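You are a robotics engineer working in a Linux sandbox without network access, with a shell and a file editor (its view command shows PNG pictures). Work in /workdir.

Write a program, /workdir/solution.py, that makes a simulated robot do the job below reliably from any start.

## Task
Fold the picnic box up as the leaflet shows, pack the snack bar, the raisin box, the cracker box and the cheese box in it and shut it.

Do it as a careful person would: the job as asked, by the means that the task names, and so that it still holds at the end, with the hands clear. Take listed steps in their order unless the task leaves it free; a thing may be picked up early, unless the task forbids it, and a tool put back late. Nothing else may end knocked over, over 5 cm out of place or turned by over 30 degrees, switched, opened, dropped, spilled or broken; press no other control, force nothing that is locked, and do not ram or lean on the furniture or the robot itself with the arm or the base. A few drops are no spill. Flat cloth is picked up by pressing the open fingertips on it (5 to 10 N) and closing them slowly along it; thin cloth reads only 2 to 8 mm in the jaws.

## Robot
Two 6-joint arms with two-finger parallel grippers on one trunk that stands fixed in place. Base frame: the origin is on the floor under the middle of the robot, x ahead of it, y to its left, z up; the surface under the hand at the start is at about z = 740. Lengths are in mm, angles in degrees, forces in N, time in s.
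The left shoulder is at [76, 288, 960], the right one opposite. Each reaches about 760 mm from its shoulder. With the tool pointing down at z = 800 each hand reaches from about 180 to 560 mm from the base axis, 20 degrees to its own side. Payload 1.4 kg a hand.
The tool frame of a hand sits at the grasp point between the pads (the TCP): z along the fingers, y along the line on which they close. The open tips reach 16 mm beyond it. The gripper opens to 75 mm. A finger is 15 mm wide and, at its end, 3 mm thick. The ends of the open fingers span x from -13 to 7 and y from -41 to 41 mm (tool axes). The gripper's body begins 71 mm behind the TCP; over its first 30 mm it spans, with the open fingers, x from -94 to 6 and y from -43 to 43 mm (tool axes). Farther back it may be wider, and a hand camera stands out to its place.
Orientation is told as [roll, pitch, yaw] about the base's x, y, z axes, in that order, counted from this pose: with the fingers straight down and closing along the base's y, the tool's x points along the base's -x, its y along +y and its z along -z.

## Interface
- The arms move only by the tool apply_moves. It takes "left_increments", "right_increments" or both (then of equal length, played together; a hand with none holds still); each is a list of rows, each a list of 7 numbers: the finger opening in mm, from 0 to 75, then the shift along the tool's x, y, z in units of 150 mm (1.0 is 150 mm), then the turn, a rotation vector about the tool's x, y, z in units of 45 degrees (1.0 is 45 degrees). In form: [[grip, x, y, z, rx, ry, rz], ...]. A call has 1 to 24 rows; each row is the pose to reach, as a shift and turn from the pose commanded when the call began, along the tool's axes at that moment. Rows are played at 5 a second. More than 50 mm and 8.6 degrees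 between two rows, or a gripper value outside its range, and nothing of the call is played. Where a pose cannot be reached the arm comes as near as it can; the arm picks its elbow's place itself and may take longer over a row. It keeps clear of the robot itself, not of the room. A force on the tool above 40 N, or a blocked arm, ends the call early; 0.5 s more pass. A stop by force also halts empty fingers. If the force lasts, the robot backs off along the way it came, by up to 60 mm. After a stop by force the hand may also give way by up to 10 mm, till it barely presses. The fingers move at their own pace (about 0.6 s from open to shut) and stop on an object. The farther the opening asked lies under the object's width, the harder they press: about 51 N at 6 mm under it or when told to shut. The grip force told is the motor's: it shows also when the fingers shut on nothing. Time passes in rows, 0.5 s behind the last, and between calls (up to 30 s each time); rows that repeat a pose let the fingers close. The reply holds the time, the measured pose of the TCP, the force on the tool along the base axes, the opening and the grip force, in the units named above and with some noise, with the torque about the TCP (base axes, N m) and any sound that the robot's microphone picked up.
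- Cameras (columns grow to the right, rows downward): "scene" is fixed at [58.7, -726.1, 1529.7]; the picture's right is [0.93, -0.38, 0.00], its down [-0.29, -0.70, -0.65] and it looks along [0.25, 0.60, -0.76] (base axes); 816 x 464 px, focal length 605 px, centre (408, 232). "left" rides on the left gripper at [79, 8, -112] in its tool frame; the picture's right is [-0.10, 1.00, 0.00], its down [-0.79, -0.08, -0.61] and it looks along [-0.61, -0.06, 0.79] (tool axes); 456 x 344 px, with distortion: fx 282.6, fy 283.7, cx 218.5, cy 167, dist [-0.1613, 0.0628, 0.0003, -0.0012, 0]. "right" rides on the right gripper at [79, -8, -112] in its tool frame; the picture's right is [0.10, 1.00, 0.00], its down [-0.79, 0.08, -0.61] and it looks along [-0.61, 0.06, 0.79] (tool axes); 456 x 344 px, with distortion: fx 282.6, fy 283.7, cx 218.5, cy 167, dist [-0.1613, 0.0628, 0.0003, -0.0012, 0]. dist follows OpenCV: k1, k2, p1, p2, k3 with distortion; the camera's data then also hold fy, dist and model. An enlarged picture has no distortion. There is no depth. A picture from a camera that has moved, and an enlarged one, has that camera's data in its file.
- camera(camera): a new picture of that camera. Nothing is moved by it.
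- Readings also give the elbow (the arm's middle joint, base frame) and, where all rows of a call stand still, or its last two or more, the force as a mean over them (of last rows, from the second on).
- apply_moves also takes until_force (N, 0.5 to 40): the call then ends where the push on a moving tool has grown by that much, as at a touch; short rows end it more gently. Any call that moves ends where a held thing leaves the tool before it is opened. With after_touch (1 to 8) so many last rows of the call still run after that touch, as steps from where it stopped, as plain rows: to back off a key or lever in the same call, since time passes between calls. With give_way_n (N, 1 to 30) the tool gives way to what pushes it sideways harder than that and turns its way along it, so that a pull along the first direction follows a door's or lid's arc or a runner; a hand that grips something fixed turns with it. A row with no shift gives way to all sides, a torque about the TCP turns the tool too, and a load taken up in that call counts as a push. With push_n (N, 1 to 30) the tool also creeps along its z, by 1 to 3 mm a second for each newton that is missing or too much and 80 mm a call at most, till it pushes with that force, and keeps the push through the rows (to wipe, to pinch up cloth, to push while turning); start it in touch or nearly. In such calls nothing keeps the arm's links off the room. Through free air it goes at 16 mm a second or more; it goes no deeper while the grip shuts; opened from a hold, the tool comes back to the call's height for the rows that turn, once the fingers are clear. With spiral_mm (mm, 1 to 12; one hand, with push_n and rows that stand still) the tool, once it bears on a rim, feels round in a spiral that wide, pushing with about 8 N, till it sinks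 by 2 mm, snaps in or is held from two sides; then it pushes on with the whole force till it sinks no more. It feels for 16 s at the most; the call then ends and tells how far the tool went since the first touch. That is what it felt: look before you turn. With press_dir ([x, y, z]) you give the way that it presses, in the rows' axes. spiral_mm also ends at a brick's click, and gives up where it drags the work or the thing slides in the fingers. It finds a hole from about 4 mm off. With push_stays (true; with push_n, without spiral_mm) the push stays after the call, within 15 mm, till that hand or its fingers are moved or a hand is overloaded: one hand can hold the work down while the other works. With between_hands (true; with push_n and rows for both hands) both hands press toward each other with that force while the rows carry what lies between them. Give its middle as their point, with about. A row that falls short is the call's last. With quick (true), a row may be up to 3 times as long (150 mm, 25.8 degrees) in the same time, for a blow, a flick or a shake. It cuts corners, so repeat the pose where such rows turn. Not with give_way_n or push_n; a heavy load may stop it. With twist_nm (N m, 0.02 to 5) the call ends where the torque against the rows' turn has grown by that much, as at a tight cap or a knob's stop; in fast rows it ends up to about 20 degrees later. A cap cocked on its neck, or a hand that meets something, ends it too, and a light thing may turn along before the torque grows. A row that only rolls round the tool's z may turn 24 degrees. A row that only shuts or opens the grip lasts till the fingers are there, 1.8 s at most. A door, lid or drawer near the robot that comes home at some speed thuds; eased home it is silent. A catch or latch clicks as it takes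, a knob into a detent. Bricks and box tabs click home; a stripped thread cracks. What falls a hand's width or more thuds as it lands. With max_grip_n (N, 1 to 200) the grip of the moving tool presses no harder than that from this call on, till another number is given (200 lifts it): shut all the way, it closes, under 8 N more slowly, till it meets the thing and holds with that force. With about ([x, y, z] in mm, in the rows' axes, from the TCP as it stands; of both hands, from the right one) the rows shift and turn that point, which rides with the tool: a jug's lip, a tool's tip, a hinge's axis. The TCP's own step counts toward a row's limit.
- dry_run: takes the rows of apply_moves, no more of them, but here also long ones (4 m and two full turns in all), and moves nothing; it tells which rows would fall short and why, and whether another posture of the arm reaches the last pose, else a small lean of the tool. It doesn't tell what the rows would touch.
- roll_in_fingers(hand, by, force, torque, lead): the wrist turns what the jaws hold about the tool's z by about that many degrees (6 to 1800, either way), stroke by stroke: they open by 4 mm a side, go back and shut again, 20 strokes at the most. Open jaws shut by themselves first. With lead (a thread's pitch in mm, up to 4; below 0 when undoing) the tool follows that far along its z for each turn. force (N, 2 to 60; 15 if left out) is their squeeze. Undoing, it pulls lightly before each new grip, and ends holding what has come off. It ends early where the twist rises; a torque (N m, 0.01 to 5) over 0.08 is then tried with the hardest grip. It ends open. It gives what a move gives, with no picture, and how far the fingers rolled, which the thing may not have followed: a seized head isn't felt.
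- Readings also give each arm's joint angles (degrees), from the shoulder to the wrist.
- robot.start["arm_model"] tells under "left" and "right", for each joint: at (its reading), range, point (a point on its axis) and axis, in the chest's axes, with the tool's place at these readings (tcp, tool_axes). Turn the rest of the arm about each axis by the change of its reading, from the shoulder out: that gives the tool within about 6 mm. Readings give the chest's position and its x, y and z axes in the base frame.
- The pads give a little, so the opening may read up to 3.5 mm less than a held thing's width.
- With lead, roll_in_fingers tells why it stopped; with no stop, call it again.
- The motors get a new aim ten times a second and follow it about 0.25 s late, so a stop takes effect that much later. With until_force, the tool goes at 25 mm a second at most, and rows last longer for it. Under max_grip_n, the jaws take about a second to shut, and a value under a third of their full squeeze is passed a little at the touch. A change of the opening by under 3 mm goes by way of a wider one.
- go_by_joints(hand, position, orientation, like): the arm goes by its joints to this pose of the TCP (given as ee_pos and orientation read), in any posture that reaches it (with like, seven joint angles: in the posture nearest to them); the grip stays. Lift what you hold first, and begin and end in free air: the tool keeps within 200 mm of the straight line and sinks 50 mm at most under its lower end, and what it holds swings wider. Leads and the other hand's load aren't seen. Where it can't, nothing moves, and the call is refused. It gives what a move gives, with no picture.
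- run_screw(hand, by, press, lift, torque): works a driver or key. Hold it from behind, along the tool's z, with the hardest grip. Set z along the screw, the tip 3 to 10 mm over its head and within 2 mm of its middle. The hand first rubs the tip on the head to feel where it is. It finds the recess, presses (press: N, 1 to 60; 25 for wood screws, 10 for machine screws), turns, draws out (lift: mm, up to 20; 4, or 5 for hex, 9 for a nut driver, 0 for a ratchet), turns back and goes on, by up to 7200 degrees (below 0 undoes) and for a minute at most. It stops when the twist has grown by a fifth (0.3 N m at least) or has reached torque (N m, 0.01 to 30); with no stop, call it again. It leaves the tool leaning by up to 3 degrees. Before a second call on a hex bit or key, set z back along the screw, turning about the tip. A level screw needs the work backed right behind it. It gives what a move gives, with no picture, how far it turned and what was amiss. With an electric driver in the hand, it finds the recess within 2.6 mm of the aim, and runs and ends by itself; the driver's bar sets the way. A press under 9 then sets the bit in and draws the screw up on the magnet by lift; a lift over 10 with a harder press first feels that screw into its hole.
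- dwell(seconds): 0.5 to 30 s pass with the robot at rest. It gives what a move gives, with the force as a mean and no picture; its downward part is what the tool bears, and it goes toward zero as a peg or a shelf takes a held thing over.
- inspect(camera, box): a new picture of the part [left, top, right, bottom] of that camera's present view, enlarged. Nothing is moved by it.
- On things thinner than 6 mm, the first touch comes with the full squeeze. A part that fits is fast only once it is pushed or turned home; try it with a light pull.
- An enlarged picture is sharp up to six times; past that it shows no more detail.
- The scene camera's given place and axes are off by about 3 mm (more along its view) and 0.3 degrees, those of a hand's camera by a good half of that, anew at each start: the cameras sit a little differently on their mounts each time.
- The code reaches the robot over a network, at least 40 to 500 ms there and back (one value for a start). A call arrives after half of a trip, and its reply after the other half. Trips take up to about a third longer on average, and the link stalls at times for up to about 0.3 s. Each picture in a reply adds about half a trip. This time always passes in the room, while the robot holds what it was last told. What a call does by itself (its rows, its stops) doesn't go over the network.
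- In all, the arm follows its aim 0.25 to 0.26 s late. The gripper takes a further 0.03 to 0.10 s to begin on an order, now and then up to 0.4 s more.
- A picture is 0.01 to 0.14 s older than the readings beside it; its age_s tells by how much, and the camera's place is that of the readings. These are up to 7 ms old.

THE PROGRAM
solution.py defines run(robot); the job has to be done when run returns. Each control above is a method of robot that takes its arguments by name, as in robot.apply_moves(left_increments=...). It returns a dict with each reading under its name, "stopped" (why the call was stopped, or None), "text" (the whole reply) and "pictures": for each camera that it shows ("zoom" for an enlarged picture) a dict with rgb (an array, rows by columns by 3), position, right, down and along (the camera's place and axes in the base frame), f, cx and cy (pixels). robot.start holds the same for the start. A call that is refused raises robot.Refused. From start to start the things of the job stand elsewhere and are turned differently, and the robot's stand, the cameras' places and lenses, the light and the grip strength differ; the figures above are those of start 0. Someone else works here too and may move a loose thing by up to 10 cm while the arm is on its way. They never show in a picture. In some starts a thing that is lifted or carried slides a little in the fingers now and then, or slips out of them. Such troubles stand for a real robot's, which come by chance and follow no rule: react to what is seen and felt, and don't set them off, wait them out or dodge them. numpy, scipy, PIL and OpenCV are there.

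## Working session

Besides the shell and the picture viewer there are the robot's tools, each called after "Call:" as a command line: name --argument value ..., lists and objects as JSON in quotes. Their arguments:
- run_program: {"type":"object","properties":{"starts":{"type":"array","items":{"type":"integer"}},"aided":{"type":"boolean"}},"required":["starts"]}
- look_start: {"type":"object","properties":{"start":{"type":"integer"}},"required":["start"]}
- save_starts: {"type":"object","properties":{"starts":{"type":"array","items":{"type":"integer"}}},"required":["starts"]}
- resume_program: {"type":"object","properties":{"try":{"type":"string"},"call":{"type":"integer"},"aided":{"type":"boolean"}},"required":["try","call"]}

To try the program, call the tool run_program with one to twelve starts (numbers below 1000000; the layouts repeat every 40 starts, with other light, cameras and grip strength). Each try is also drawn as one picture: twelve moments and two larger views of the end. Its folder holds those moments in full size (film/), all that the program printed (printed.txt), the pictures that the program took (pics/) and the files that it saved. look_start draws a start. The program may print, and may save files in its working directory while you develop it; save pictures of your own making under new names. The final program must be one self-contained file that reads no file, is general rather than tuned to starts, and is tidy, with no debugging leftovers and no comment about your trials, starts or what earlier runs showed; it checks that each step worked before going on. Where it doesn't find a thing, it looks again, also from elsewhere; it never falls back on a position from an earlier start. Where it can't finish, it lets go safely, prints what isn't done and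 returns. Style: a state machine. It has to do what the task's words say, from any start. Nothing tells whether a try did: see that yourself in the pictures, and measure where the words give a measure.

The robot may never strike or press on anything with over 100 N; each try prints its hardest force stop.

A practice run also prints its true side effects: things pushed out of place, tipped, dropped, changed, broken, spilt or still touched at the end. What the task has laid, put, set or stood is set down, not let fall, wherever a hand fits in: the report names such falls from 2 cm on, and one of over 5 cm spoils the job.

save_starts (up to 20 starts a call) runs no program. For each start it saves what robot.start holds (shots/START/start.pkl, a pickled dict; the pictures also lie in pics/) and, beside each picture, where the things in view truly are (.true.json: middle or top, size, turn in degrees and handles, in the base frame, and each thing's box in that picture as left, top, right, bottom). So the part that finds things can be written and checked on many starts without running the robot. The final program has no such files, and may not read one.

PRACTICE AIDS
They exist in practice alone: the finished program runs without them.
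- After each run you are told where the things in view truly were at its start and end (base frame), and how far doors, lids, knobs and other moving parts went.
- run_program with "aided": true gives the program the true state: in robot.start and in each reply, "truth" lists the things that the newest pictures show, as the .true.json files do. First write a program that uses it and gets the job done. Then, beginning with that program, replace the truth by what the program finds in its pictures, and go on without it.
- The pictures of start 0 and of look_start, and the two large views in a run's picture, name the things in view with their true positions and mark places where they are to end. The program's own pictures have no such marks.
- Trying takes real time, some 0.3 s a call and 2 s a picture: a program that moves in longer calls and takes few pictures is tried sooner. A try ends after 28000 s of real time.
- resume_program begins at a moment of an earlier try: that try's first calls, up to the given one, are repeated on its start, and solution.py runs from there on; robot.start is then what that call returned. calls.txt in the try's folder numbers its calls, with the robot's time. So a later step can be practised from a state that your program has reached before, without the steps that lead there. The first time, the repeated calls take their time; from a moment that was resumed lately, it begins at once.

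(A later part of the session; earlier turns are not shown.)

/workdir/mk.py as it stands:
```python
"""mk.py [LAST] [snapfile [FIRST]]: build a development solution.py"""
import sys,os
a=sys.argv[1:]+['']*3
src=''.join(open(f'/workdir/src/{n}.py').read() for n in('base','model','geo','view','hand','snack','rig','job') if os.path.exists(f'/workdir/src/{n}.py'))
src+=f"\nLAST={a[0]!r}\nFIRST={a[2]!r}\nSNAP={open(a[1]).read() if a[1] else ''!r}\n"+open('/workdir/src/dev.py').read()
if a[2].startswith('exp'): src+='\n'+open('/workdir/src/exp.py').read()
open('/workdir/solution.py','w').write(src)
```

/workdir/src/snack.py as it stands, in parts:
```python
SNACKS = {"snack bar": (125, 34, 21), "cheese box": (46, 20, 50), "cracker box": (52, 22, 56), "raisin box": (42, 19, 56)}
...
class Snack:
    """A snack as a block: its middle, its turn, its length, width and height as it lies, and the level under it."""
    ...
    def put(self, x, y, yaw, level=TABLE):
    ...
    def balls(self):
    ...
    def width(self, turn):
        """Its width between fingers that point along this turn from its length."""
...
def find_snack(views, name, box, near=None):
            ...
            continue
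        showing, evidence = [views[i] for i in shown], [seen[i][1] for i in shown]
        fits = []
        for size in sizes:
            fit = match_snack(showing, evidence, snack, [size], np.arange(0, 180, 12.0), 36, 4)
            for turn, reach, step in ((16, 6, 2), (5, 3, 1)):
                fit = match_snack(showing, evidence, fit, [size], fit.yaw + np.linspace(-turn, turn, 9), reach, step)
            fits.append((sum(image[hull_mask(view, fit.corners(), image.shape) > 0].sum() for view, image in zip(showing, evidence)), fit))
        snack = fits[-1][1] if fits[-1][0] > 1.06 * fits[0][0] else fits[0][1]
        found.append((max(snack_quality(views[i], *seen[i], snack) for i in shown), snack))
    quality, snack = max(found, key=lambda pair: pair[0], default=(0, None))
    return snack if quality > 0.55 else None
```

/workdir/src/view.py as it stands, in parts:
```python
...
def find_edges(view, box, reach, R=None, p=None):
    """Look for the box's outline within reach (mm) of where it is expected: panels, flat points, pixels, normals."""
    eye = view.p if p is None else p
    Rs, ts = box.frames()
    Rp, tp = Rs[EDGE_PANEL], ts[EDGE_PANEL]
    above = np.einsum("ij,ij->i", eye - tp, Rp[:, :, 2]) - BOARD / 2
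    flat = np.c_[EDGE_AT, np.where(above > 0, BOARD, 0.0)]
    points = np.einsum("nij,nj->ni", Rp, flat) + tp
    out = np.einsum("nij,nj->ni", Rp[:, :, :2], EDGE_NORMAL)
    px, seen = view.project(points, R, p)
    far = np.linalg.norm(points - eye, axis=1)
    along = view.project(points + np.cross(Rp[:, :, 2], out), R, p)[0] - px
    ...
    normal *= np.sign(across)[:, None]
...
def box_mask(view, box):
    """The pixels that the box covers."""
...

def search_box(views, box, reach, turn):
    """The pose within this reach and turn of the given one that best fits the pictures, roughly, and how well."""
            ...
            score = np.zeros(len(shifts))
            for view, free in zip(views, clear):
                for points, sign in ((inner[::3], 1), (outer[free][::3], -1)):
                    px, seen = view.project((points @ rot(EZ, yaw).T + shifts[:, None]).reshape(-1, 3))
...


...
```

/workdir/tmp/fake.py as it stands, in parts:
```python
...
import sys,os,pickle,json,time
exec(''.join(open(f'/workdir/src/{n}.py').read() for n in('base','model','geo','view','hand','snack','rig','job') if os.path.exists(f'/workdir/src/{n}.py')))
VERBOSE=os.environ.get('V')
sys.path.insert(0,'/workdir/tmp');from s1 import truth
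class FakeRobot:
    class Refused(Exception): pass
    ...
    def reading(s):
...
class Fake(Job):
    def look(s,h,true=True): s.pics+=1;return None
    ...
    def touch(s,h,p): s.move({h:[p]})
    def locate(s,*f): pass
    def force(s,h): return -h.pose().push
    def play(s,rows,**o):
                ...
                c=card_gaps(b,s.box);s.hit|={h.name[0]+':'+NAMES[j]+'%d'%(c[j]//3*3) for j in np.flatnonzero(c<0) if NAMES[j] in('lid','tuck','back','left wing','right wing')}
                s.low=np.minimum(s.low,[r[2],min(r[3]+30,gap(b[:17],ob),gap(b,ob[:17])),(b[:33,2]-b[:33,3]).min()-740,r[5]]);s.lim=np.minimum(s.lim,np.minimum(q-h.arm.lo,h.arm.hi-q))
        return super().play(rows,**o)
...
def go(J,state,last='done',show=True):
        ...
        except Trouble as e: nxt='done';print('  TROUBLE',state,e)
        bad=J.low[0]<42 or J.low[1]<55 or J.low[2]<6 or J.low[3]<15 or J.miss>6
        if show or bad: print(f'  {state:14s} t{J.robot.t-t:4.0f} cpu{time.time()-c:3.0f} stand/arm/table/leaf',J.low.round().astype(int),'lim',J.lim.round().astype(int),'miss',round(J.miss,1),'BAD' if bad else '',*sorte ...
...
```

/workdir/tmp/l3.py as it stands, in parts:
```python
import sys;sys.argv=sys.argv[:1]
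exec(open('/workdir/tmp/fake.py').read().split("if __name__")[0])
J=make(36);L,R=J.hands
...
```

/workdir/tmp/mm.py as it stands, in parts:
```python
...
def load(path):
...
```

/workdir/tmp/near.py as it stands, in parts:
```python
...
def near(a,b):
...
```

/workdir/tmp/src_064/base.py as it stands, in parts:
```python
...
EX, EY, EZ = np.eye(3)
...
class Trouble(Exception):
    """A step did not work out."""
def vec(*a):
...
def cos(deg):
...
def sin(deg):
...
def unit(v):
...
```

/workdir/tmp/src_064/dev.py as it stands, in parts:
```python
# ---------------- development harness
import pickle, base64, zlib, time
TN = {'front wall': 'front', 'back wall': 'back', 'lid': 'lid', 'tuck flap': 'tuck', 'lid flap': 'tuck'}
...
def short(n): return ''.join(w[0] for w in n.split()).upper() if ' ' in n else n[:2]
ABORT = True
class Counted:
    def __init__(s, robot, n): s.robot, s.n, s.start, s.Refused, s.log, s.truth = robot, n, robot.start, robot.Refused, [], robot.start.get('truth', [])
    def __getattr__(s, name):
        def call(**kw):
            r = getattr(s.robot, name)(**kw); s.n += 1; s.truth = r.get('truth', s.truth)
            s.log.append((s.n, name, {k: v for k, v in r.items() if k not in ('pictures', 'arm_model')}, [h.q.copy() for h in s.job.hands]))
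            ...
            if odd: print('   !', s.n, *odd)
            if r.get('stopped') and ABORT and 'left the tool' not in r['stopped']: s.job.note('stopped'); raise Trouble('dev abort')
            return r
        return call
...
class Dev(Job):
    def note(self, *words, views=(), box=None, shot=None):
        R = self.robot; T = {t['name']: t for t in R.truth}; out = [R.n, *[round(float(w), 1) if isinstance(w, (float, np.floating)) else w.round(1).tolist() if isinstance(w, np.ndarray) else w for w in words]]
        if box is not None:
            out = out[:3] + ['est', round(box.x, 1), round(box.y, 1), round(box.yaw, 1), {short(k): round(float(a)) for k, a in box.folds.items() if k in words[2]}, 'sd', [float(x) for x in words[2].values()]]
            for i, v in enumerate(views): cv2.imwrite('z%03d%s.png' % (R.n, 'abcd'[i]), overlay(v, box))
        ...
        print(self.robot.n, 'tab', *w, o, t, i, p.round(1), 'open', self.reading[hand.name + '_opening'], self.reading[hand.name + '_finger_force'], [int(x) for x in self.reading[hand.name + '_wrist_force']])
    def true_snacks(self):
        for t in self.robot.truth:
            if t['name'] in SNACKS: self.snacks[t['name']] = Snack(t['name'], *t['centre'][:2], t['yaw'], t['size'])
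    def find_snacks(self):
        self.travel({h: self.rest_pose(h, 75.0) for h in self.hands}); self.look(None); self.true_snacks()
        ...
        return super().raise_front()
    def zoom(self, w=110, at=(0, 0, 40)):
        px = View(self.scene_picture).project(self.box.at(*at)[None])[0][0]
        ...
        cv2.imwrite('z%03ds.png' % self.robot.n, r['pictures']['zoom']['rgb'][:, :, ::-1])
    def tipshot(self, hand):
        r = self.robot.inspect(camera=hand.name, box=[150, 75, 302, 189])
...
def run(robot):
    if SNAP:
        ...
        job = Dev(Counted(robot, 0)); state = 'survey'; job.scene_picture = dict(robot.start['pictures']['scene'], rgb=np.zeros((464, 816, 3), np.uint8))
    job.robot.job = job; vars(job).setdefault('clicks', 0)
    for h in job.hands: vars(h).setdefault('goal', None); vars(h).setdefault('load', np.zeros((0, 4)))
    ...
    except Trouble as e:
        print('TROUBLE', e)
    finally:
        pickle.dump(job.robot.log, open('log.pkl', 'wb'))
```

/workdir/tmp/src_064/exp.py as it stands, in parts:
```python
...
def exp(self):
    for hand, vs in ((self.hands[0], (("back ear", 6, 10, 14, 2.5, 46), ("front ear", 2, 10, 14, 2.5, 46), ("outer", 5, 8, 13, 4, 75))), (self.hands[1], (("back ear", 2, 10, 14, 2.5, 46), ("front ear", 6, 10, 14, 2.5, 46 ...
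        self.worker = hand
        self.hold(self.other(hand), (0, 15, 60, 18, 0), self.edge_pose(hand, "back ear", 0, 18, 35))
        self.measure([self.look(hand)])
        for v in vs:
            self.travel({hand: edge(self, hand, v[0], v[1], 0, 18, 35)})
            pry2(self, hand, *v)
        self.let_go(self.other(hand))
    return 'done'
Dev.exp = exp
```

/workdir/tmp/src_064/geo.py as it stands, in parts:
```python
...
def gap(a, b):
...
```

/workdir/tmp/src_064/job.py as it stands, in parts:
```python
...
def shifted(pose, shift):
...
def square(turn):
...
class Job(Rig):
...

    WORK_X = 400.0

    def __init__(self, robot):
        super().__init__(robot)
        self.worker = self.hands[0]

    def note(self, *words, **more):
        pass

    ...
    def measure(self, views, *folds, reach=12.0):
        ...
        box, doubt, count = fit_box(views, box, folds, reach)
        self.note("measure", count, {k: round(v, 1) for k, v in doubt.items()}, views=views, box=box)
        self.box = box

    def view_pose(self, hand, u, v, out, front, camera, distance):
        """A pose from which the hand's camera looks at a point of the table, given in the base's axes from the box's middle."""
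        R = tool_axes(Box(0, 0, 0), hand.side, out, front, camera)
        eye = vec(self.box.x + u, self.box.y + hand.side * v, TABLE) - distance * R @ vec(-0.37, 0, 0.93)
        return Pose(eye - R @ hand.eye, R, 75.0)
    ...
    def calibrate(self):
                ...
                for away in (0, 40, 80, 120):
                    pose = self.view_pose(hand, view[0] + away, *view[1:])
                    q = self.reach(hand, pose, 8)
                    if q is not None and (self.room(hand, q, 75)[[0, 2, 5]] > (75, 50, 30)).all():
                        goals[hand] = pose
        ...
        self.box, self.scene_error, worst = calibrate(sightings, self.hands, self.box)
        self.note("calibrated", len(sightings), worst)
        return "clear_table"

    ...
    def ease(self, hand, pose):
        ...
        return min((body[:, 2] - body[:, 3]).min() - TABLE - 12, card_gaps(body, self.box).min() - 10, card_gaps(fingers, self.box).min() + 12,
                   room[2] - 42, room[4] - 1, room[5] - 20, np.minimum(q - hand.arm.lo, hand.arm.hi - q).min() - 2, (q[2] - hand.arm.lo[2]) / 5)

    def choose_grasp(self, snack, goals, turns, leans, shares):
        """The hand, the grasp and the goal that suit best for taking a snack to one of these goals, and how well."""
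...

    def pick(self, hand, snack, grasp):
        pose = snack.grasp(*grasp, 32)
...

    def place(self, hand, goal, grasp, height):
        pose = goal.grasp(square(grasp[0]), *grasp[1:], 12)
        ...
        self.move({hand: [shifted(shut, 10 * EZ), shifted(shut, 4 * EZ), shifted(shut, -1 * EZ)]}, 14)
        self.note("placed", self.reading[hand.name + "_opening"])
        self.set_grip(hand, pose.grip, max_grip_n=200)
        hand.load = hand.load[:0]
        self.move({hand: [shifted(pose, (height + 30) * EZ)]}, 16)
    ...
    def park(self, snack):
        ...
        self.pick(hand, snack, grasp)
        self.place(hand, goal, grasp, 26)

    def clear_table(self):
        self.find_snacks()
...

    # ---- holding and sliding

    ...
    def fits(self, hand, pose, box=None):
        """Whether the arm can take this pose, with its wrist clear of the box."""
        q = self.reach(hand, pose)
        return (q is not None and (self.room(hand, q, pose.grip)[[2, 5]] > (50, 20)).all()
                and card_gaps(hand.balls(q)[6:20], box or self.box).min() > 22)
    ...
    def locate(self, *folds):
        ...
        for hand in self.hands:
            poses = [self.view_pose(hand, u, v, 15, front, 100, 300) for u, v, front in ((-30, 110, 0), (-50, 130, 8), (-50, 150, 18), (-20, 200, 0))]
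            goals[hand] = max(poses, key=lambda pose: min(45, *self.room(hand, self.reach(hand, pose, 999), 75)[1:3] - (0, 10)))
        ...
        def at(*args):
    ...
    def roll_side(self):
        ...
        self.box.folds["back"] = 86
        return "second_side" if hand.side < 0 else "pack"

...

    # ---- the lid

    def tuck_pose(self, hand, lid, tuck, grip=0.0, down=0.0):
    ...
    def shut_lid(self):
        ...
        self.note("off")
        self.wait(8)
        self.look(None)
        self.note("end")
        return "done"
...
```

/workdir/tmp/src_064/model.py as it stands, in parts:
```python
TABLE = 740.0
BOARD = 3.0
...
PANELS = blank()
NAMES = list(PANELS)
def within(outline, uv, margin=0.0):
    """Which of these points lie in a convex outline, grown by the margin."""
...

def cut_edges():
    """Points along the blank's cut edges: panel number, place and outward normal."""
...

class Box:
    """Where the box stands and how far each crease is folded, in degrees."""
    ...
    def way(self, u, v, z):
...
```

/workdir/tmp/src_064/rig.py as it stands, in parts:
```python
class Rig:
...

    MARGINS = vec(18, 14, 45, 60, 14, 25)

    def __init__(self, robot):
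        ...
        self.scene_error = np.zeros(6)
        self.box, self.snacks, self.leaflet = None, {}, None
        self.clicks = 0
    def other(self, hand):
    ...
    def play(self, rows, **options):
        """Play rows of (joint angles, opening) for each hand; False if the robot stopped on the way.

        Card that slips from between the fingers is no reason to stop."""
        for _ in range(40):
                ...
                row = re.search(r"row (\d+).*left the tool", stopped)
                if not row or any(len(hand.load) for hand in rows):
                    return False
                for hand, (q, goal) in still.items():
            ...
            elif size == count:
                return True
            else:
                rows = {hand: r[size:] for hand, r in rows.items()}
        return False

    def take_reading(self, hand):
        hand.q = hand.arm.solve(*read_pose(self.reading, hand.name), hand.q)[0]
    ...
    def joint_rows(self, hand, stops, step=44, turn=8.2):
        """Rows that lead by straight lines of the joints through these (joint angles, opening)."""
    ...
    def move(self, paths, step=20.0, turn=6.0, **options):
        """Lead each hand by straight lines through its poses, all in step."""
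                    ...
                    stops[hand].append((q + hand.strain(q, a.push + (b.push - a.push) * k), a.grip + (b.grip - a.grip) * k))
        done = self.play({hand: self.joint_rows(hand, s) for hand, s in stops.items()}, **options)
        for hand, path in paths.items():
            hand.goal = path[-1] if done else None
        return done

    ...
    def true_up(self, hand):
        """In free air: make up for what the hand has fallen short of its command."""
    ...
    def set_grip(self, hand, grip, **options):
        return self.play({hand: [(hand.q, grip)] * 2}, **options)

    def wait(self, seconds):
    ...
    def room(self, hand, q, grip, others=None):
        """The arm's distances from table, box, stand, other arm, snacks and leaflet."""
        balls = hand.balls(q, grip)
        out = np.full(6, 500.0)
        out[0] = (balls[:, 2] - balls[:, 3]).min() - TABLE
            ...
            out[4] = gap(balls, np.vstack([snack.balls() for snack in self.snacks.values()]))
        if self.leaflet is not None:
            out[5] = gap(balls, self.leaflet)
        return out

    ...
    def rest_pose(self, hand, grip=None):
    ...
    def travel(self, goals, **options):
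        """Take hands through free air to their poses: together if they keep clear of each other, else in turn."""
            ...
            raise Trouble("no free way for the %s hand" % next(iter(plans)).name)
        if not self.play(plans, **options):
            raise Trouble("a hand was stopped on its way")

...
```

View /workdir/tmp/m1.png

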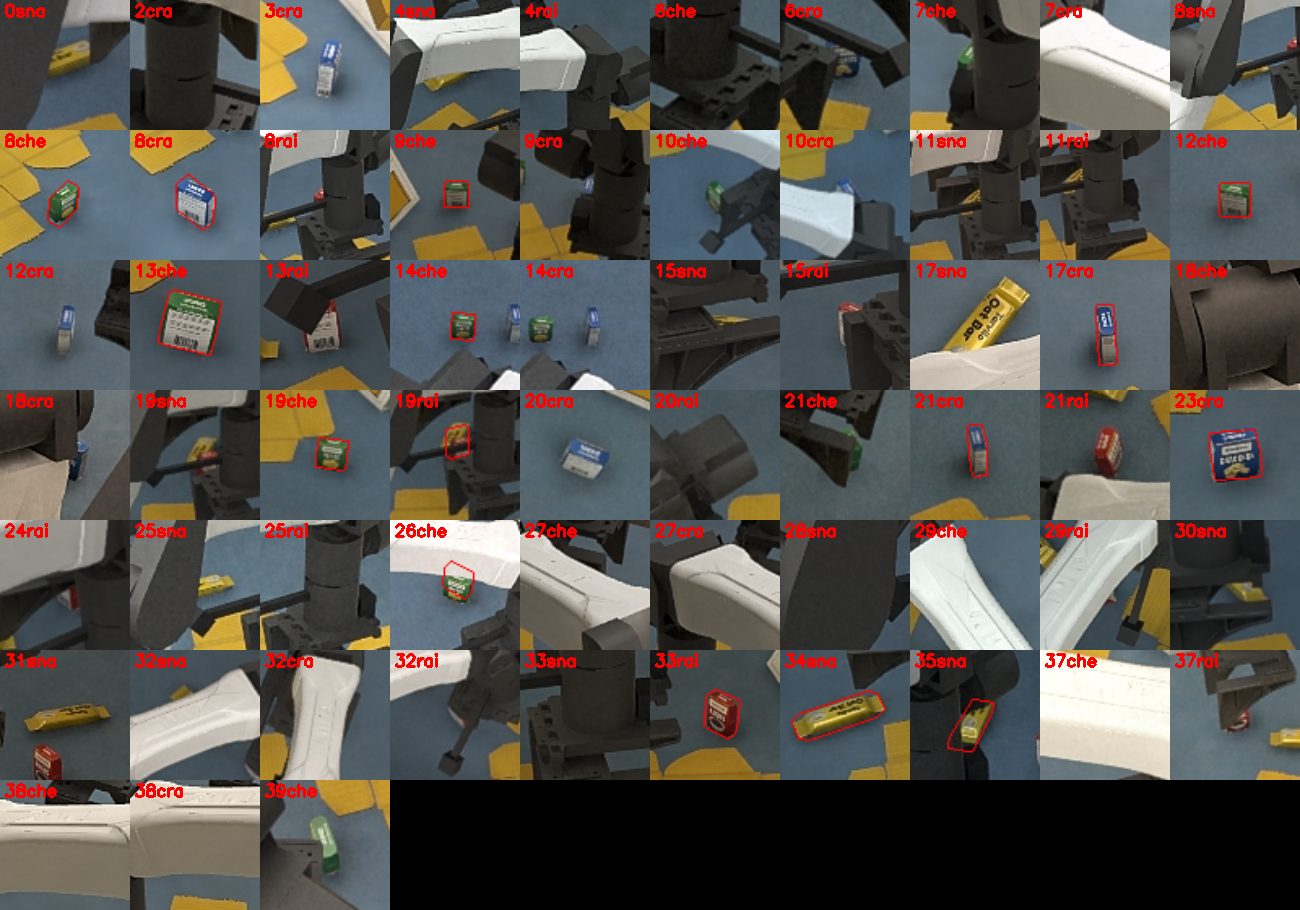

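```bash
cd /workdir; python3 - <<'E'
import re
def sub(path,a,b,n=1):
    s=open(path).read();assert a in s,a;open(path,'w').write(s.replace(a,b) if n==0 else s.replace(a,b,n))
def cut(path,a,b,new):
    s=open(path).read();i=s.index(a);j=s.index(b,i);open(path,'w').write(s[:i]+new+s[j:])
M,V,J,R,S=(f'/workdir/src/{n}.py' for n in('model','view','job','rig','snack'))
cut(M,'def cut_edges','class Box','''def outline_points():
    """Points along the panels' edges: panel number, place, outward normal, and whether the edge is a crease."""
    rows = []
    for i, name in enumerate(NAMES):
        outline = PANELS[name][3]
        for a, b in zip(outline, np.roll(outline, -1, 0)):
            n = max(1, round(np.linalg.norm(b - a) / 6))
            along = unit(b - a)
            rows += [(i, *(a + (b - a) * (k + 0.5) / n), along[1], -along[0]) for k in range(n)]
    rows = np.array(rows)
    u, v = np.abs(rows[:, 1:3]).T
    notch = (rows[:, 1] < -128) & (v < 13)
    tabs = (v > 238) & (u > 19) & (u < 51)
    rows = list(rows[~notch & ~tabs])
    rows += [(NAMES.index("front"), -129 + 10 * np.cos(a), 10 * np.sin(a), -np.cos(a), -np.sin(a)) for a in (-1, -0.5, 0, 0.5, 1)]
    rows = np.array(rows)
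    crease = np.any([within(p[3], rows[:, 1:3] + 0.5 * rows[:, 3:5]) for p in PANELS.values()], 0)
    return rows[:, 0].astype(int), rows[:, 1:3], rows[:, 3:5], crease


EDGE_PANEL, EDGE_AT, EDGE_NORMAL, EDGE_CREASE = outline_points()


''')
sub(V,'flat = np.c_[EDGE_AT, np.where(above > 0, BOARD, 0.0)]','flat = np.c_[EDGE_AT + EDGE_CREASE[:, None] * EDGE_NORMAL, np.where(above > 0, BOARD, 0.0)]')
sub(V,'''def search_box(''','''def misfit(views, box):
    """The share of the box's picture that shows table, or that is missing from the card around it."""
    wrong, right = 0, 1
    for view in views:
        mask, blur = box_mask(view, box), np.ones((7, 7), np.uint8)
        around = cv2.dilate(mask, blur, iterations=5) - cv2.dilate(mask, blur, iterations=2)
        wrong += (view.table * cv2.erode(mask, blur)).sum() + (view.card * around).sum()
        right += (view.card * mask).sum()
    return wrong / right


def search_box(''')
sub(V,'''            for view, free in zip(views, clear):
                for points, sign in ((inner[::3], 1), (outer[free][::3], -1)):''','''            for view, free in zip(views, clear):
                for points, sign in ((inner[free][::3], 1), (inner[~free][::12], 1), (outer[free][::3], -1)):''')
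# rig
sub(R,'MARGINS = vec(18, 14, 45, 60, 14, 25)','MARGINS = vec(18, 14, 45, 60, 14)')
sub(R,'self.box, self.snacks, self.leaflet = None, {}, None','self.box, self.snacks = None, {}')
sub(R,'other arm, snacks and leaflet','other arm and snacks');sub(R,'np.full(6, 500.0)','np.full(5, 500.0)')
sub(R,'''        if self.leaflet is not None:
            out[5] = gap(balls, self.leaflet)
''','')
sub(R,'''"""Play rows of (joint angles, opening) for each hand; False if the robot stopped on the way.

        Card that slips from between the fingers is no reason to stop."""''','''"""Play rows of (joint angles, opening) for each hand. Card that slips from between the fingers is no reason to stop."""''')
sub(R,'''                if not row or any(len(hand.load) for hand in rows):
                    return False''','''                if not row or any(len(hand.load) for hand in rows):
                    raise Trouble("a move was cut short: " + (stopped or "out of reach"))''')
sub(R,'''                return True
            else:
                rows = {hand: r[size:] for hand, r in rows.items()}
        return False''','''                return
            else:
                rows = {hand: r[size:] for hand, r in rows.items()}
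        raise Trouble("a move does not come to its end")''')
sub(R,'''        done = self.play({hand: self.joint_rows(hand, s) for hand, s in stops.items()}, **options)
        for hand, path in paths.items():
            hand.goal = path[-1] if done else None
        return done''','''        self.play({hand: self.joint_rows(hand, s) for hand, s in stops.items()}, **options)
        for hand, path in paths.items():
            hand.goal = path[-1]''')
sub(R,'return self.play({hand: [(hand.q, grip)] * 2}, **options)','self.play({hand: [(hand.q, grip)] * 2}, **options)')
sub(R,'''        if not self.play(plans, **options):
            raise Trouble("a hand was stopped on its way")''','''        self.play(plans, **options)''')
# job
sub(J,'''        self.note("measure", count, {k: round(v, 1) for k, v in doubt.items()}, views=views, box=box)
        self.box = box''','''        self.note("measure", count, {k: round(v, 1) for k, v in doubt.items()}, views=views, box=box)
        if count < 20 or misfit(views, box) > 0.15:
            raise Trouble("the box is not as it should be")
        self.box = box''')
sub(J,'''    def view_pose(self, hand, u, v, out, front, camera, distance):
        """A pose from which the hand's camera looks at a point of the table, given in the base's axes from the box's middle."""''','''    def view_pose(self, hand, x, y, out, front, camera, distance):
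        """A pose from which the hand's camera looks at a point of the table."""''')
sub(J,'vec(self.box.x + u, self.box.y + hand.side * v, TABLE) - distance','vec(x, y, TABLE) - distance')
sub(J,'self.view_pose(hand, view[0] + away, *view[1:])','self.view_pose(hand, self.box.x + view[0] + away, self.box.y + hand.side * view[1], *view[2:])')
sub(J,'[[0, 2, 5]] > (75, 50, 30)','[[0, 2]] > (75, 50)')
sub(J,'self.view_pose(hand, u, v, 15, front, 100, 300) for u, v, front in','self.view_pose(hand, self.box.x + u, self.box.y + hand.side * v, 15, front, 100, 300)\n                     for u, v, front in')
sub(J,'room[4] - 1, room[5] - 20, ','room[4] - 1, ')
sub(J,'(self.room(hand, q, pose.grip)[[2, 5]] > (50, 20)).all()','self.room(hand, q, pose.grip)[2] > 50')
cut(J,'    def pick(self','    def place(self','''    def find_snacks(self, names):
        """Look over both sides of the table, till these snacks are found."""
        views = []
        for k, view in enumerate(((490, 250, 5, 8, 90, 470), (490, 440, -12, 8, 90, 450), (600, 200, 0, 10, 180, 400), (330, 330, 0, -12, 180, 380), (480, 120, 25, 10, 90, 470))):
            self.travel({hand: self.view_pose(hand, view[0], hand.side * view[1], *view[2:]) for hand in self.hands})
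            views += [self.look(hand) for hand in self.hands + [None] * (k == 2)]
            found = {name: find_snack(views, name, self.box) for name in names} if k else {}
            self.note("scan", k, found=found, views=views)
            if found and all(found.values()):
                self.snacks.update(found)
                return
        raise Trouble("the %s is not to be seen" % next(name for name in names if not found[name]))

    def pick(self, hand, snack, grasp):
        """Take a last close look at a snack and lift it; False if it is not where it was."""
        pose = snack.grasp(*grasp, 32)
        self.snacks[snack.name] = snack
        self.travel({hand: shifted(pose, 26 * EZ - 46 * pose.R[:, 2])._replace(grip=75)})
        self.true_up(hand)
        view = self.look(hand)
        seen = find_snack([view], snack.name, self.box, snack)
        self.note("close", found={snack.name: seen}, views=[view])
        if seen is None:
            raise Trouble("the %s is gone" % snack.name)
        seen.yaw = snack.yaw + (seen.yaw - snack.yaw + 90) % 180 - 90
        self.snacks[snack.name] = seen
        if np.hypot(seen.x - snack.x, seen.y - snack.y) > 18 or abs(seen.yaw - snack.yaw) > 20 or seen.size[2] != snack.size[2]:
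            return False
        del self.snacks[snack.name]
        pose = seen.grasp(*grasp, 32)
        self.move({hand: [shifted(pose, 16 * EZ - 36 * pose.R[:, 2]), shifted(pose, -20 * pose.R[:, 2]), pose]}, 11)
        self.set_grip(hand, 0, max_grip_n=6 if snack.name == "snack bar" else 14)
        pose = pose._replace(grip=0)
        held = seen.put(seen.x, seen.y, seen.yaw + grasp[0] - square(grasp[0]), seen.level).balls()
        hand.load = np.c_[(held[:, :3] - pose.p) @ pose.R, held[:, 3]]
        self.move({hand: [shifted(pose, 26 * EZ)]}, 13)
        self.note("picked", snack.name, grasp, self.reading[hand.name + "_opening"])
        self.check_hold(hand, seen.width(grasp[0]), snack.name)
        return True

    def check_hold(self, hand, width, name):
        if not -4.5 < self.reading[hand.name + "_opening"] - width < 4:
            raise Trouble("the %s is not in the fingers" % name)

''')
sub(J,'''        self.note("placed", self.reading[hand.name + "_opening"])
''','''        self.note("placed", self.reading[hand.name + "_opening"])
        self.check_hold(hand, goal.width(grasp[0]), goal.name)
''')
cut(J,'''        self.worker = hand
        self.pick(hand, snack, grasp)
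        self.place(hand, goal, grasp, 26)''','    # ---- holding and sliding','''        self.worker = hand
        if self.pick(hand, snack, grasp):
            self.place(hand, goal, grasp, 26)

    def find_all(self):
        self.find_snacks([name for name in SNACKS if name not in self.packed])
        return "pack" if self.box.folds.get("left inner") else "clear_table"

    def clear_table(self):
        """Move the snacks, one by one, to the sides of the table."""
        for name in sorted(self.snacks, key=lambda name: self.snacks[name].x):
            if np.abs(self.snacks[name].balls()[:, 1]).min() < 425 and name not in self.parked:
                self.park(self.snacks.pop(name))
                return "clear_table"
        return "square_up"

    def pack(self):
        """Set the next snack in the box: the bar along the front wall, the cartons in a row behind it."""
        first, second = sorted(("cheese box", "cracker box"), key=lambda name: self.snacks[name].x if name in self.snacks else 0)
        for name, u, v, turn, leans in (("snack bar", -27, 0, 90, (8,)), (first, 24, 0, 0, (40,)), (second, 24, -52, 0, (40,)), ("raisin box", 24, 52, 0, (40,))):
            if name in self.packed:
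                continue
            snack = self.snacks.pop(name)
            slots = [snack.put(*self.box.at(u, v, 0)[:2], self.box.yaw + turn + flip, TABLE + BOARD) for flip in (0, 180)]
            score, hand, grasp, goal = self.choose_grasp(snack, slots, (0, 180, 20, -20, 160, 200), leans, (0.15 * (turn == 0),))
            self.note("pack", name, score, grasp)
            self.worker = hand
            self.travel({self.other(hand): self.rest_pose(self.other(hand))})
            if self.pick(hand, snack, grasp):
                self.place(hand, goal, grasp, 80)
                self.packed.append(name)
            return "pack"
        return "first_wing"

''')
sub(J,'''            self.place(hand, goal, grasp, 26)
''','''            self.place(hand, goal, grasp, 26)
            self.parked.append(snack.name)
''')
sub(J,'''        self.worker = self.hands[0]

''','''        self.worker = self.hands[0]
        self.parked, self.packed = [], []

''')
sub(J,'key=lambda name: self.snacks[name].x if name in self.snacks else 0)','key=lambda name: 0 if name in self.packed[:2] else self.snacks[name].x + 1)')
sub(J,'''        self.note("calibrated", len(sightings), worst)
        return "clear_table"''','''        self.note("calibrated", len(sightings), worst)
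        return "find_all"''')
sub(J,'''        return "second_side" if hand.side < 0 else "pack"''','''        return "second_side" if hand.side < 0 else "check_box"''')
sub(J,'''    # ---- the lid
''','''    def check_box(self):
        self.locate("back", "lid")
        return "pack"

    # ---- the lid
''')
sub(J,'''        self.wait(8)
        self.look(None)
        self.note("end")''','''        self.box.folds.update({"lid": 90, "tuck": 90})
        self.locate("lid")
        self.note("end")''')
sub(J,'''    WORK_X = 400.0

''','')
sub(S,'fits[-1][0] > 1.06 * fits[0][0]','fits[-1][0] > 1.12 * fits[0][0]')
D='/workdir/src/dev.py'
cut(D,'    def true_snacks','    def zoom','')
sub(D,"def note(self, *words, views=(), box=None, shot=None):","def note(self, *words, views=(), box=None, found=None):")
sub(D,"        if box is not None:\n","""        if found is not None:
            for n, s in found.items():
                t = R.known.get(n); out.append(n[:4] + (' NONE' if s is None else ' %d %d' % (s.x, s.y) + ('L' if s.size[2] != SNACKS[n][2] else '') + (' (%.0f %.0f %.0f%s)' % (s.x - t['centre'][0], s.y - t['centre'][1], (s.yaw - t['yaw'] + 90) % 180 - 90, ' tilt' * (t['tilt'] > 3)) if t else '')))
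            if found: pickle.dump(([(v.rgb, v.R, v.p, v.f, v.centre, v.dist) for v in views], vars(self.box), vars(self.box), list(R.known.values())), open('s%03d.pkl' % R.n, 'wb'))
        elif box is not None:
""")
sub(D,"[float(x) for x in words[2].values()]]","[float(x) for x in words[2].values()], 'mis', round(float(misfit(views, box)), 3)]")
sub(D,"s.truth = r.get('truth', s.truth)","s.truth = r.get('truth', s.truth); s.known.update({t['name']: t for t in s.truth})")
sub(D,"robot.start.get('truth', [])\n","robot.start.get('truth', []); s.known = {}\n")
sub(D,"ABORT = True\n","""OUT = []
def print(*a):
    OUT.append(' '.join(map(str, a))); open('notes.txt', 'a').write(OUT[-1] + '\\n')
""")
sub(D,"            if r.get('stopped') and ABORT and 'left the tool' not in r['stopped']: s.job.note('stopped'); raise Trouble('dev abort')\n","")
sub(D,"""        print('TROUBLE', e)
    finally:
""","""        job.note('trouble'); print('TROUBLE', e)
    finally:
        sys.stdout.write('\\n'.join(OUT[-TAIL:]) + '\\n')
""")
sub(D,"import pickle, base64, zlib, time","import pickle, base64, zlib, time, sys")
sub(D,"vars(job).setdefault('clicks', 0)","vars(job).setdefault('parked', []); vars(job).setdefault('packed', [])")
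sub('/workdir/mk.py','''src+=f"\\nLAST=''','''src+=f"\\nTAIL={os.environ.get('TAIL',40 if a[1] else 2)}\\nLAST=''')
F='/workdir/tmp/fake.py'
cut(F,'    def find_snacks','    def tipshot','''    def find_snacks(s,names):
        global find_snack
        find_snack=lambda views,n,box,near=None: near.put(near.x,near.y,near.yaw) if near else None if os.environ.get('SCAN') and len(views)<11 else Snack(n,*s.T[n]['centre'][:2],s.T[n]['yaw'])
        super().find_snacks(names)
    def check_hold(s,*a): pass
''')
sub(F,"    def locate(s,*f): pass\n","")
sub(F,"class FakeRobot","search_box=lambda v,b,*a:(b,0)\nclass FakeRobot")
sub(F,"-740,r[5]])","-740,r[4] if h.load.size==0 else 99])")
sub(F,"or J.low[3]<15 ","")
E
SCAN=1 python3 tmp/fake.py "[36]" find_all | grep -v '^     '; python3 tmp/fake.py "range(0,40,3)" find_all square_up
```

```text
36 418 38 -3
  find_all       t  13 cpu  3 stand/arm/table/leaf [182 203 221 500] lim [133  75  40   0  60  12] miss 0 
  clear_table    t  15 cpu  1 stand/arm/table/leaf [110 521  89  54] lim [126  70  44  14  62  21] miss 0.0 
  clear_table    t  14 cpu  1 stand/arm/table/leaf [101 554  95  57] lim [126  71  47  15  61  20] miss 0.0 
  clear_table    t  13 cpu  1 stand/arm/table/leaf [104 549  94  30] lim [119  72  53  43  71  70] miss 0.0 
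  clear_table    t  15 cpu  1 stand/arm/table/leaf [118 545  43  27] lim [105  44  37  28  54  52] miss 0.0 
  clear_table    t   0 cpu  0 stand/arm/table/leaf [999 999 999 999] lim [999 999 999 999 999 999] miss 0 
  square_up      t  15 cpu  2 stand/arm/table/leaf [ 75 118  70  22] lim [124  72  42  38  72  31] miss 0.0 
  raise_back     t  20 cpu  1 stand/arm/table/leaf [120  56  66 208] lim [136  73  53  38  67  44] miss 0.0 
  crease_back    t  51 cpu  3 stand/arm/table/leaf [ 88 113  16  83] lim [119  55  26  25  24  20] miss 0.0  l:back-3 l:lid-6 r:right wing-12 r:right wing-3 r:right wing-6 r:right wing-9
  raise_front    t  19 cpu  1 stand/arm/table/leaf [142  90  42 200] lim [137  69  41  32  73  59] miss 0.0 
  crease_front   t  41 cpu  2 stand/arm/table/leaf [ 61 152   7  81] lim [125  51  25  11  28  20] miss 0.0 
  first_ears     t  40 cpu  1 stand/arm/table/leaf [ 70 101  40  85] lim [132  79  37  46  33  20] miss 0.0 
  second_ears    t  37 cpu  1 stand/arm/table/leaf [ 70 101  40  86] lim [132  79  37  47  33  20] miss 0.0 
  first_side     t  16 cpu  1 stand/arm/table/leaf [116 156  30  38] lim [131  63  43  34  36  27] miss 0.0 
  roll_side      t  25 cpu  0 stand/arm/table/leaf [ 83  69  82 193] lim [134  81  40  49  47  60] miss 0.0 
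  second_side    t  20 cpu  1 stand/arm/table/leaf [ 89 110  30  20] lim [123  66  41  32  37  60] miss 0.0 
  roll_side      t  25 cpu  0 stand/arm/table/leaf [ 51  67  83 203] lim [130  88  34  52  45  66] miss 0.0 
  check_box      t   3 cpu  1 stand/arm/table/leaf [ 95 129 164 232] lim [138  90  45  36  67  61] miss 0 
  pack           t  22 cpu  2 stand/arm/table/leaf [128 242  89  23] lim [107  72  56  25  73  62] miss 0.0 
  pack           t  21 cpu  2 stand/arm/table/leaf [ 49 289  51  43] lim [109  67  27   1  56  51] miss 0.0 
  pack           t  19 cpu  1 stand/arm/table/leaf [ 67 289  47  11] lim [119  80  47  27  58  73] miss 0.0 
  pack           t  20 cpu  2 stand/arm/table/leaf [ 68 331  53  13] lim [120  69  49  29  58  77] miss 0.0 
  pack           t   0 cpu  0 stand/arm/table/leaf [999 999 999 999] lim [999 999 999 999 999 999] miss 0 
  first_wing     t  24 cpu  1 stand/arm/table/leaf [116 170 106  97] lim [121  70  59  11  20  17] miss 0.0  l:tuck-3 l:tuck-6 r:right wing-6
  second_wing    t  34 cpu  1 stand/arm/table/leaf [ 64 170 106  91] lim [122  68  11   3  20  23] miss 4.0  l:left wing-6 r:right wing-3 r:tuck-3 r:tuck-6
  shut_lid       t  52 cpu  3 stand/arm/table/leaf [-3 32 64  9] lim [95 62 27 18 40 40] miss 0.0 BAD l:back-3 l:back-6 l:lid-3 l:lid-6 r:lid-12 r:lid-3 r:lid-6 r:tuck-12 r:tuck-3 r:tuck-6 r:tuck-9
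0 345 -52 2Traceback (most recent call last):
  File "/workdir/tmp/fake.py", line 72, in <module>
    J=make(k);print(k,round(J.box.x),round(J.box.y),round(J.box.yaw));go(J,sys.argv[2],sys.argv[3] if len(sys.argv)>3 else 'done',len(eval(sys.argv[1]))<4)
                                                                      ~~^^^^^^^^^^^^^^^^^^^^^^^^^^^^^^^^^^^^^^^^^^^^^^^^^^^^^^^^^^^^^^^^^^^^^^^^^^^^^^^^^^^
  File "/workdir/tmp/fake.py", line 65, in go
    try: nxt=getattr(J,state)()
             ~~~~~~~~~~~~~~~~^^
  File "<string>", line 1143, in find_all
  File "/workdir/tmp/fake.py", line 35, in find_snacks
    super().find_snacks(names)
    ~~~~~~~~~~~~~~~~~~~^^^^^^^
  File "<string>", line 1079, in find_snacks
  File "/workdir/tmp/fake.py", line 34, in <lambda>
    find_snack=lambda views,n,box,near=None: near.put(near.x,near.y,near.yaw) if near else None if os.environ.get('SCAN') and len(views)<11 else Snack(n,*s.T[n]['centre'][:2],s.T[n]['yaw'])
                                                                                                                                                          ~~~^^^
KeyError: 'raisin box'
```

```bash
cd /workdir; python3 mk.py done
```

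```text
(no output)
```

Call:
run_program --starts '[1,2,3,5,9,13,17,19,21,24]' --aided true

```text
start 1: the program ran to its end; ended at 61 s after 46 calls; force stops 0; side effects: none; picture: runs/065_start1/film.png
truly, at the start (base frame, mm): picnic box middle [413.0, -72.0, 741.0], turned -82.0 degrees; snack bar middle [599.0, 194.0, 750.0], turned 44.0 degrees; picnic box inside top [417.0, -72.0, 743.0], turned -82.0 degrees; raisin box middle [457.0, 222.0, 768.0], turned 170.0 degrees; cracker box middle [688.0, -383.0, 768.0], turned 108.0 degrees; cheese box middle [700.0, -243.0, 765.0], turned 167.0 degrees; picnic box left front ear middle [300.0, 48.0, 741.0], turned to -0.0 degrees (shut 90.0, open 0.0); picnic box left wall top middle [390.0, 101.0, 741.0], turned to 0.0 degrees (shut 90.0, open 0.0); picnic box left outer wall middle [395.0, 66.0, 741.0], turned to 0.0 degrees (shut 90.0, open 0.0); picnic box left inner wall middle [386.0, 135.0, 741.0], turned to 0.0 degrees (shut 90.0, open 0.0); picnic box left back ear middle [491.0, 74.0, 741.0], turned to 0.0 degrees (shut 90.0, open 0.0); picnic box front wall middle [317.0, -85.0, 741.0], turned to 0.0 degrees (shut 90.0, open 0.0); picnic box back wall middle [511.0, -59.0, 741.0], turned to -0.0 degrees (shut 90.0, open 0.0); picnic box left lid wing middle [592.0, 73.0, 741.0], turned to 0.0 degrees (shut 90.0, open 0.0); picnic box right front ear middle [335.0, -219.0, 741.0], turned to -0.0 degrees (shut 90.0, open 0.0); picnic box lid middle [606.0, -46.0, 741.0], turned to -0.0 degrees (shut 90.0, open 0.0)
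truly, at the end (base frame, mm): picnic box middle [413.0, -72.0, 741.0], turned -82.0 degrees; snack bar middle [599.0, 194.0, 750.0], turned 44.0 degrees; picnic box inside top [417.0, -72.0, 743.0], turned -82.0 degrees; raisin box middle [505.0, 462.0, 768.0], turned -165.0 degrees; cracker box middle [688.0, -383.0, 768.0], turned 108.0 degrees; cheese box middle [700.0, -243.0, 765.0], turned 167.0 degrees; picnic box left lid wing middle [592.0, 73.0, 741.0], turned to 0.0 degrees (shut 90.0, open 0.0); picnic box left outer wall middle [395.0, 66.0, 741.0], turned to 0.0 degrees (shut 90.0, open 0.0); picnic box lid middle [606.0, -46.0, 741.0], turned to -0.0 degrees (shut 90.0, open 0.0); picnic box tuck flap middle [698.0, -34.0, 741.0], turned to -0.0 degrees (shut 90.0, open 0.0); picnic box back wall middle [511.0, -59.0, 741.0], turned to -0.0 degrees (shut 90.0, open 0.0); picnic box left front ear middle [300.0, 48.0, 741.0], turned to -0.0 degrees (shut 90.0, open 0.0); picnic box right lid wing middle [624.0, -166.0, 741.0], turned to 0.0 degrees (shut 90.0, open 0.0); picnic box right inner wall middle [441.0, -280.0, 741.0], turned to 0.0 degrees (shut 90.0, open 0.0); picnic box front wall middle [317.0, -85.0, 741.0], turned to 0.0 degrees (shut 90.0, open 0.0); picnic box right wall top middle [437.0, -246.0, 741.0], turned to 0.0 degrees (shut 90.0, open 0.0)
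truly, parts that move: picnic box left front ear turns from 90 (shut) to 0 (open) degrees: -0 at the start, -0 to -0 on the way, -0 at the end; picnic box left wall top turns from 90 (shut) to 0 (open) degrees: 0 at the start, 0 to 0 on the way, 0 at the end; picnic box left outer wall turns from 90 (shut) to 0 (open) degrees: 0 at the start, 0 to 0 on the way, 0 at the end; picnic box left inner wall turns from 90 (shut) to 0 (open) degrees: 0 at the start, 0 to 0 on the way, 0 at the end; picnic box left back ear turns from 90 (shut) to 0 (open) degrees: 0 at the start, 0 to 0 on the way, 0 at the end; picnic box front wall turns from 90 (shut) to 0 (open) degrees: 0 at the start, 0 to 0 on the way, 0 at the end; picnic box back wall turns from 90 (shut) to 0 (open) degrees: -0 at the start, -0 to -0 on the way, -0 at the end; picnic box left lid wing turns from 90 (shut) to 0 (open) degrees: 0 at the start, 0 to 0 on the way, 0 at the end
46 trouble tip [204, 234, 71] d [2, -1, 0] a 0 F [-5, 3, 0] H -1 | 413 -72 8 
TROUBLE the snack bar is gone

start 2: the program crashed; ended at 11 s after 7 calls; force stops 0; side effects: none; picture: runs/065_start2/film.png
truly, at the start (base frame, mm): picnic box middle [272.0, -73.0, 741.0], turned -74.0 degrees; snack bar middle [488.0, 252.0, 750.0], turned 180.0 degrees; picnic box inside top [276.0, -72.0, 743.0], turned -74.0 degrees; raisin box middle [289.0, 212.0, 768.0], turned -23.0 degrees; cracker box middle [453.0, -418.0, 768.0], turned 97.0 degrees; cheese box middle [639.0, -221.0, 765.0], turned -39.0 degrees; picnic box left outer wall middle [233.0, 61.0, 741.0], turned to 0.0 degrees (shut 90.0, open 0.0); picnic box left wall top middle [223.0, 95.0, 741.0], turned to 0.0 degrees (shut 90.0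, open 0.0); picnic box left back ear middle [327.0, 83.0, 741.0], turned to 0.0 degrees (shut 90.0, open 0.0); picnic box left inner wall middle [214.0, 128.0, 741.0], turned to 0.0 degrees (shut 90.0, open 0.0); picnic box back wall middle [366.0, -46.0, 741.0], turned to -0.0 degrees (shut 90.0, open 0.0); picnic box front wall middle [178.0, -100.0, 741.0], turned to 0.0 degrees (shut 90.0, open 0.0); picnic box right outer wall middle [311.0, -208.0, 741.0], turned to 0.0 degrees (shut 90.0, open 0.0); picnic box left lid wing middle [426.0, 97.0, 741.0], turned to 0.0 degrees (shut 90.0, open 0.0); picnic box right wall top middle [320.0, -241.0, 741.0], turned to 0.0 degrees (shut 90.0, open 0.0); picnic box right front ear middle [216.0, -230.0, 741.0], turned to -0.0 degrees (shut 90.0, open 0.0)
truly, at the end (base frame, mm): picnic box middle [272.0, -73.0, 741.0], turned -74.0 degrees; snack bar middle [488.0, 252.0, 750.0], turned 180.0 degrees; picnic box inside top [276.0, -72.0, 743.0], turned -74.0 degrees; raisin box middle [289.0, 212.0, 768.0], turned -23.0 degrees; cheese box middle [639.0, -221.0, 765.0], turned -39.0 degrees; picnic box right wall top middle [320.0, -241.0, 741.0], turned to 0.0 degrees (shut 90.0, open 0.0); picnic box left outer wall middle [233.0, 61.0, 741.0], turned to 0.0 degrees (shut 90.0, open 0.0); picnic box right outer wall middle [311.0, -208.0, 741.0], turned to 0.0 degrees (shut 90.0, open 0.0); picnic box right front ear middle [216.0, -230.0, 741.0], turned to -0.0 degrees (shut 90.0, open 0.0); picnic box left wall top middle [223.0, 95.0, 741.0], turned to 0.0 degrees (shut 90.0, open 0.0); picnic box right inner wall middle [330.0, -274.0, 741.0], turned to 0.0 degrees (shut 90.0, open 0.0); picnic box left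 back ear middle [327.0, 83.0, 741.0], turned to 0.0 degrees (shut 90.0, open 0.0); picnic box left inner wall middle [214.0, 128.0, 741.0], turned to 0.0 degrees (shut 90.0, open 0.0); picnic box left front ear middle [141.0, 29.0, 741.0], turned to -0.0 degrees (shut 90.0, open 0.0); picnic box right back ear middle [402.0, -176.0, 741.0], turned to 0.0 degrees (shut 90.0, open 0.0); picnic box left lid wing middle [426.0, 97.0, 741.0], turned to 0.0 degrees (shut 90.0, open 0.0)
truly, parts that move: picnic box left outer wall turns from 90 (shut) to 0 (open) degrees: 0 at the start, 0 to 0 on the way, 0 at the end; picnic box left wall top turns from 90 (shut) to 0 (open) degrees: 0 at the start, 0 to 0 on the way, 0 at the end; picnic box left back ear turns from 90 (shut) to 0 (open) degrees: 0 at the start, 0 to 0 on the way, 0 at the end; picnic box left inner wall turns from 90 (shut) to 0 (open) degrees: 0 at the start, 0 to 0 on the way, 0 at the end; picnic box back wall turns from 90 (shut) to 0 (open) degrees: -0 at the start, -0 to -0 on the way, -0 at the end; picnic box front wall turns from 90 (shut) to 0 (open) degrees: 0 at the start, 0 to 0 on the way, 0 at the end; picnic box right outer wall turns from 90 (shut) to 0 (open) degrees: 0 at the start, 0 to 0 on the way, 0 at the end; picnic box left lid wing turns from 90 (shut) to 0 (open) degrees: 0 at the start, 0 to 0 on the way, 0 at the end
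== survey 0 t 0.0
== calibrate 2 t 3.2
Traceback (most recent call last):
  File "solution.py", line 1791, in run
    state = getattr(job, state)()
  File "solution.py", line 1032, in calibrate
    self.travel(goals)
    ~~~~~~~~~~~^^^^^^^
  File "solution.py", line 909, in travel
    self.play(plans, **options)
    ~~~~~~~~~^^^^^^^^^^^^^^^^^^
  File "solution.py", line 771, in play
    count = max(len(r) for r in rows.values())
ValueError: max() iterable argument is empty

start 3: the program ran to its end; ended at 62 s after 44 calls; force stops 0; side effects: none; picture: runs/065_start3/film.png
truly, at the start (base frame, mm): picnic box middle [419.0, -28.0, 741.0], turned -73.0 degrees; snack bar middle [501.0, 261.0, 750.0], turned 12.0 degrees; picnic box inside top [423.0, -27.0, 743.0], turned -73.0 degrees; raisin box middle [751.0, 246.0, 768.0], turned -17.0 degrees; cracker box middle [728.0, -106.0, 768.0], turned 53.0 degrees; cheese box middle [333.0, -249.0, 765.0], turned -10.0 degrees; picnic box right front ear middle [367.0, -185.0, 741.0], turned to -0.0 degrees (shut 90.0, open 0.0); picnic box front wall middle [326.0, -57.0, 741.0], turned to 0.0 degrees (shut 90.0, open 0.0); picnic box right outer wall middle [461.0, -162.0, 741.0], turned to 0.0 degrees (shut 90.0, open 0.0); picnic box right wall top middle [471.0, -195.0, 741.0], turned to 0.0 degrees (shut 90.0, open 0.0); picnic box right inner wall middle [481.0, -228.0, 741.0], turned to 0.0 degrees (shut 90.0, open 0.0); picnic box left front ear middle [287.0, 72.0, 741.0], turned to -0.0 degrees (shut 90.0, open 0.0); picnic box right back ear middle [551.0, -128.0, 741.0], turned to 0.0 degrees (shut 90.0, open 0.0); picnic box back wall middle [513.0, 1.0, 741.0], turned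 to -0.0 degrees (shut 90.0, open 0.0); picnic box left outer wall middle [378.0, 106.0, 741.0], turned to 0.0 degrees (shut 90.0, open 0.0); picnic box left inner wall middle [358.0, 172.0, 741.0], turned to 0.0 degrees (shut 90.0, open 0.0)
truly, at the end (base frame, mm): picnic box middle [419.0, -28.0, 741.0], turned -73.0 degrees; snack bar middle [501.0, 261.0, 750.0], turned 12.0 degrees; raisin box middle [751.0, 246.0, 768.0], turned -17.0 degrees; cracker box middle [728.0, -106.0, 768.0], turned 53.0 degrees; cheese box middle [506.0, -464.0, 765.0], turned -16.0 degrees; picnic box left back ear middle [472.0, 129.0, 741.0], turned to 0.0 degrees (shut 90.0, open 0.0); picnic box left lid wing middle [571.0, 145.0, 741.0], turned to 0.0 degrees (shut 90.0, open 0.0); picnic box left inner wall middle [358.0, 172.0, 741.0], turned to 0.0 degrees (shut 90.0, open 0.0); picnic box left wall top middle [368.0, 139.0, 741.0], turned to 0.0 degrees (shut 90.0, open 0.0); picnic box left outer wall middle [378.0, 106.0, 741.0], turned to 0.0 degrees (shut 90.0, open 0.0); picnic box right inner wall middle [481.0, -228.0, 741.0], turned to 0.0 degrees (shut 90.0, open 0.0); picnic box back wall middle [513.0, 1.0, 741.0], turned to -0.0 degrees (shut 90.0, open 0.0); picnic box lid middle [605.0, 29.0, 741.0], turned to -0.0 degrees (shut 90.0, open 0.0); picnic box right wall top middle [471.0, -195.0, 741.0], turned to 0.0 degrees (shut 90.0, open 0.0); picnic box left front ear middle [287.0, 72.0, 741.0], turned to -0.0 degrees (shut 90.0, open 0.0); picnic box tuck flap middle [694.0, 57.0, 741.0], turned to -0.0 degrees (shut 90.0, open 0.0)
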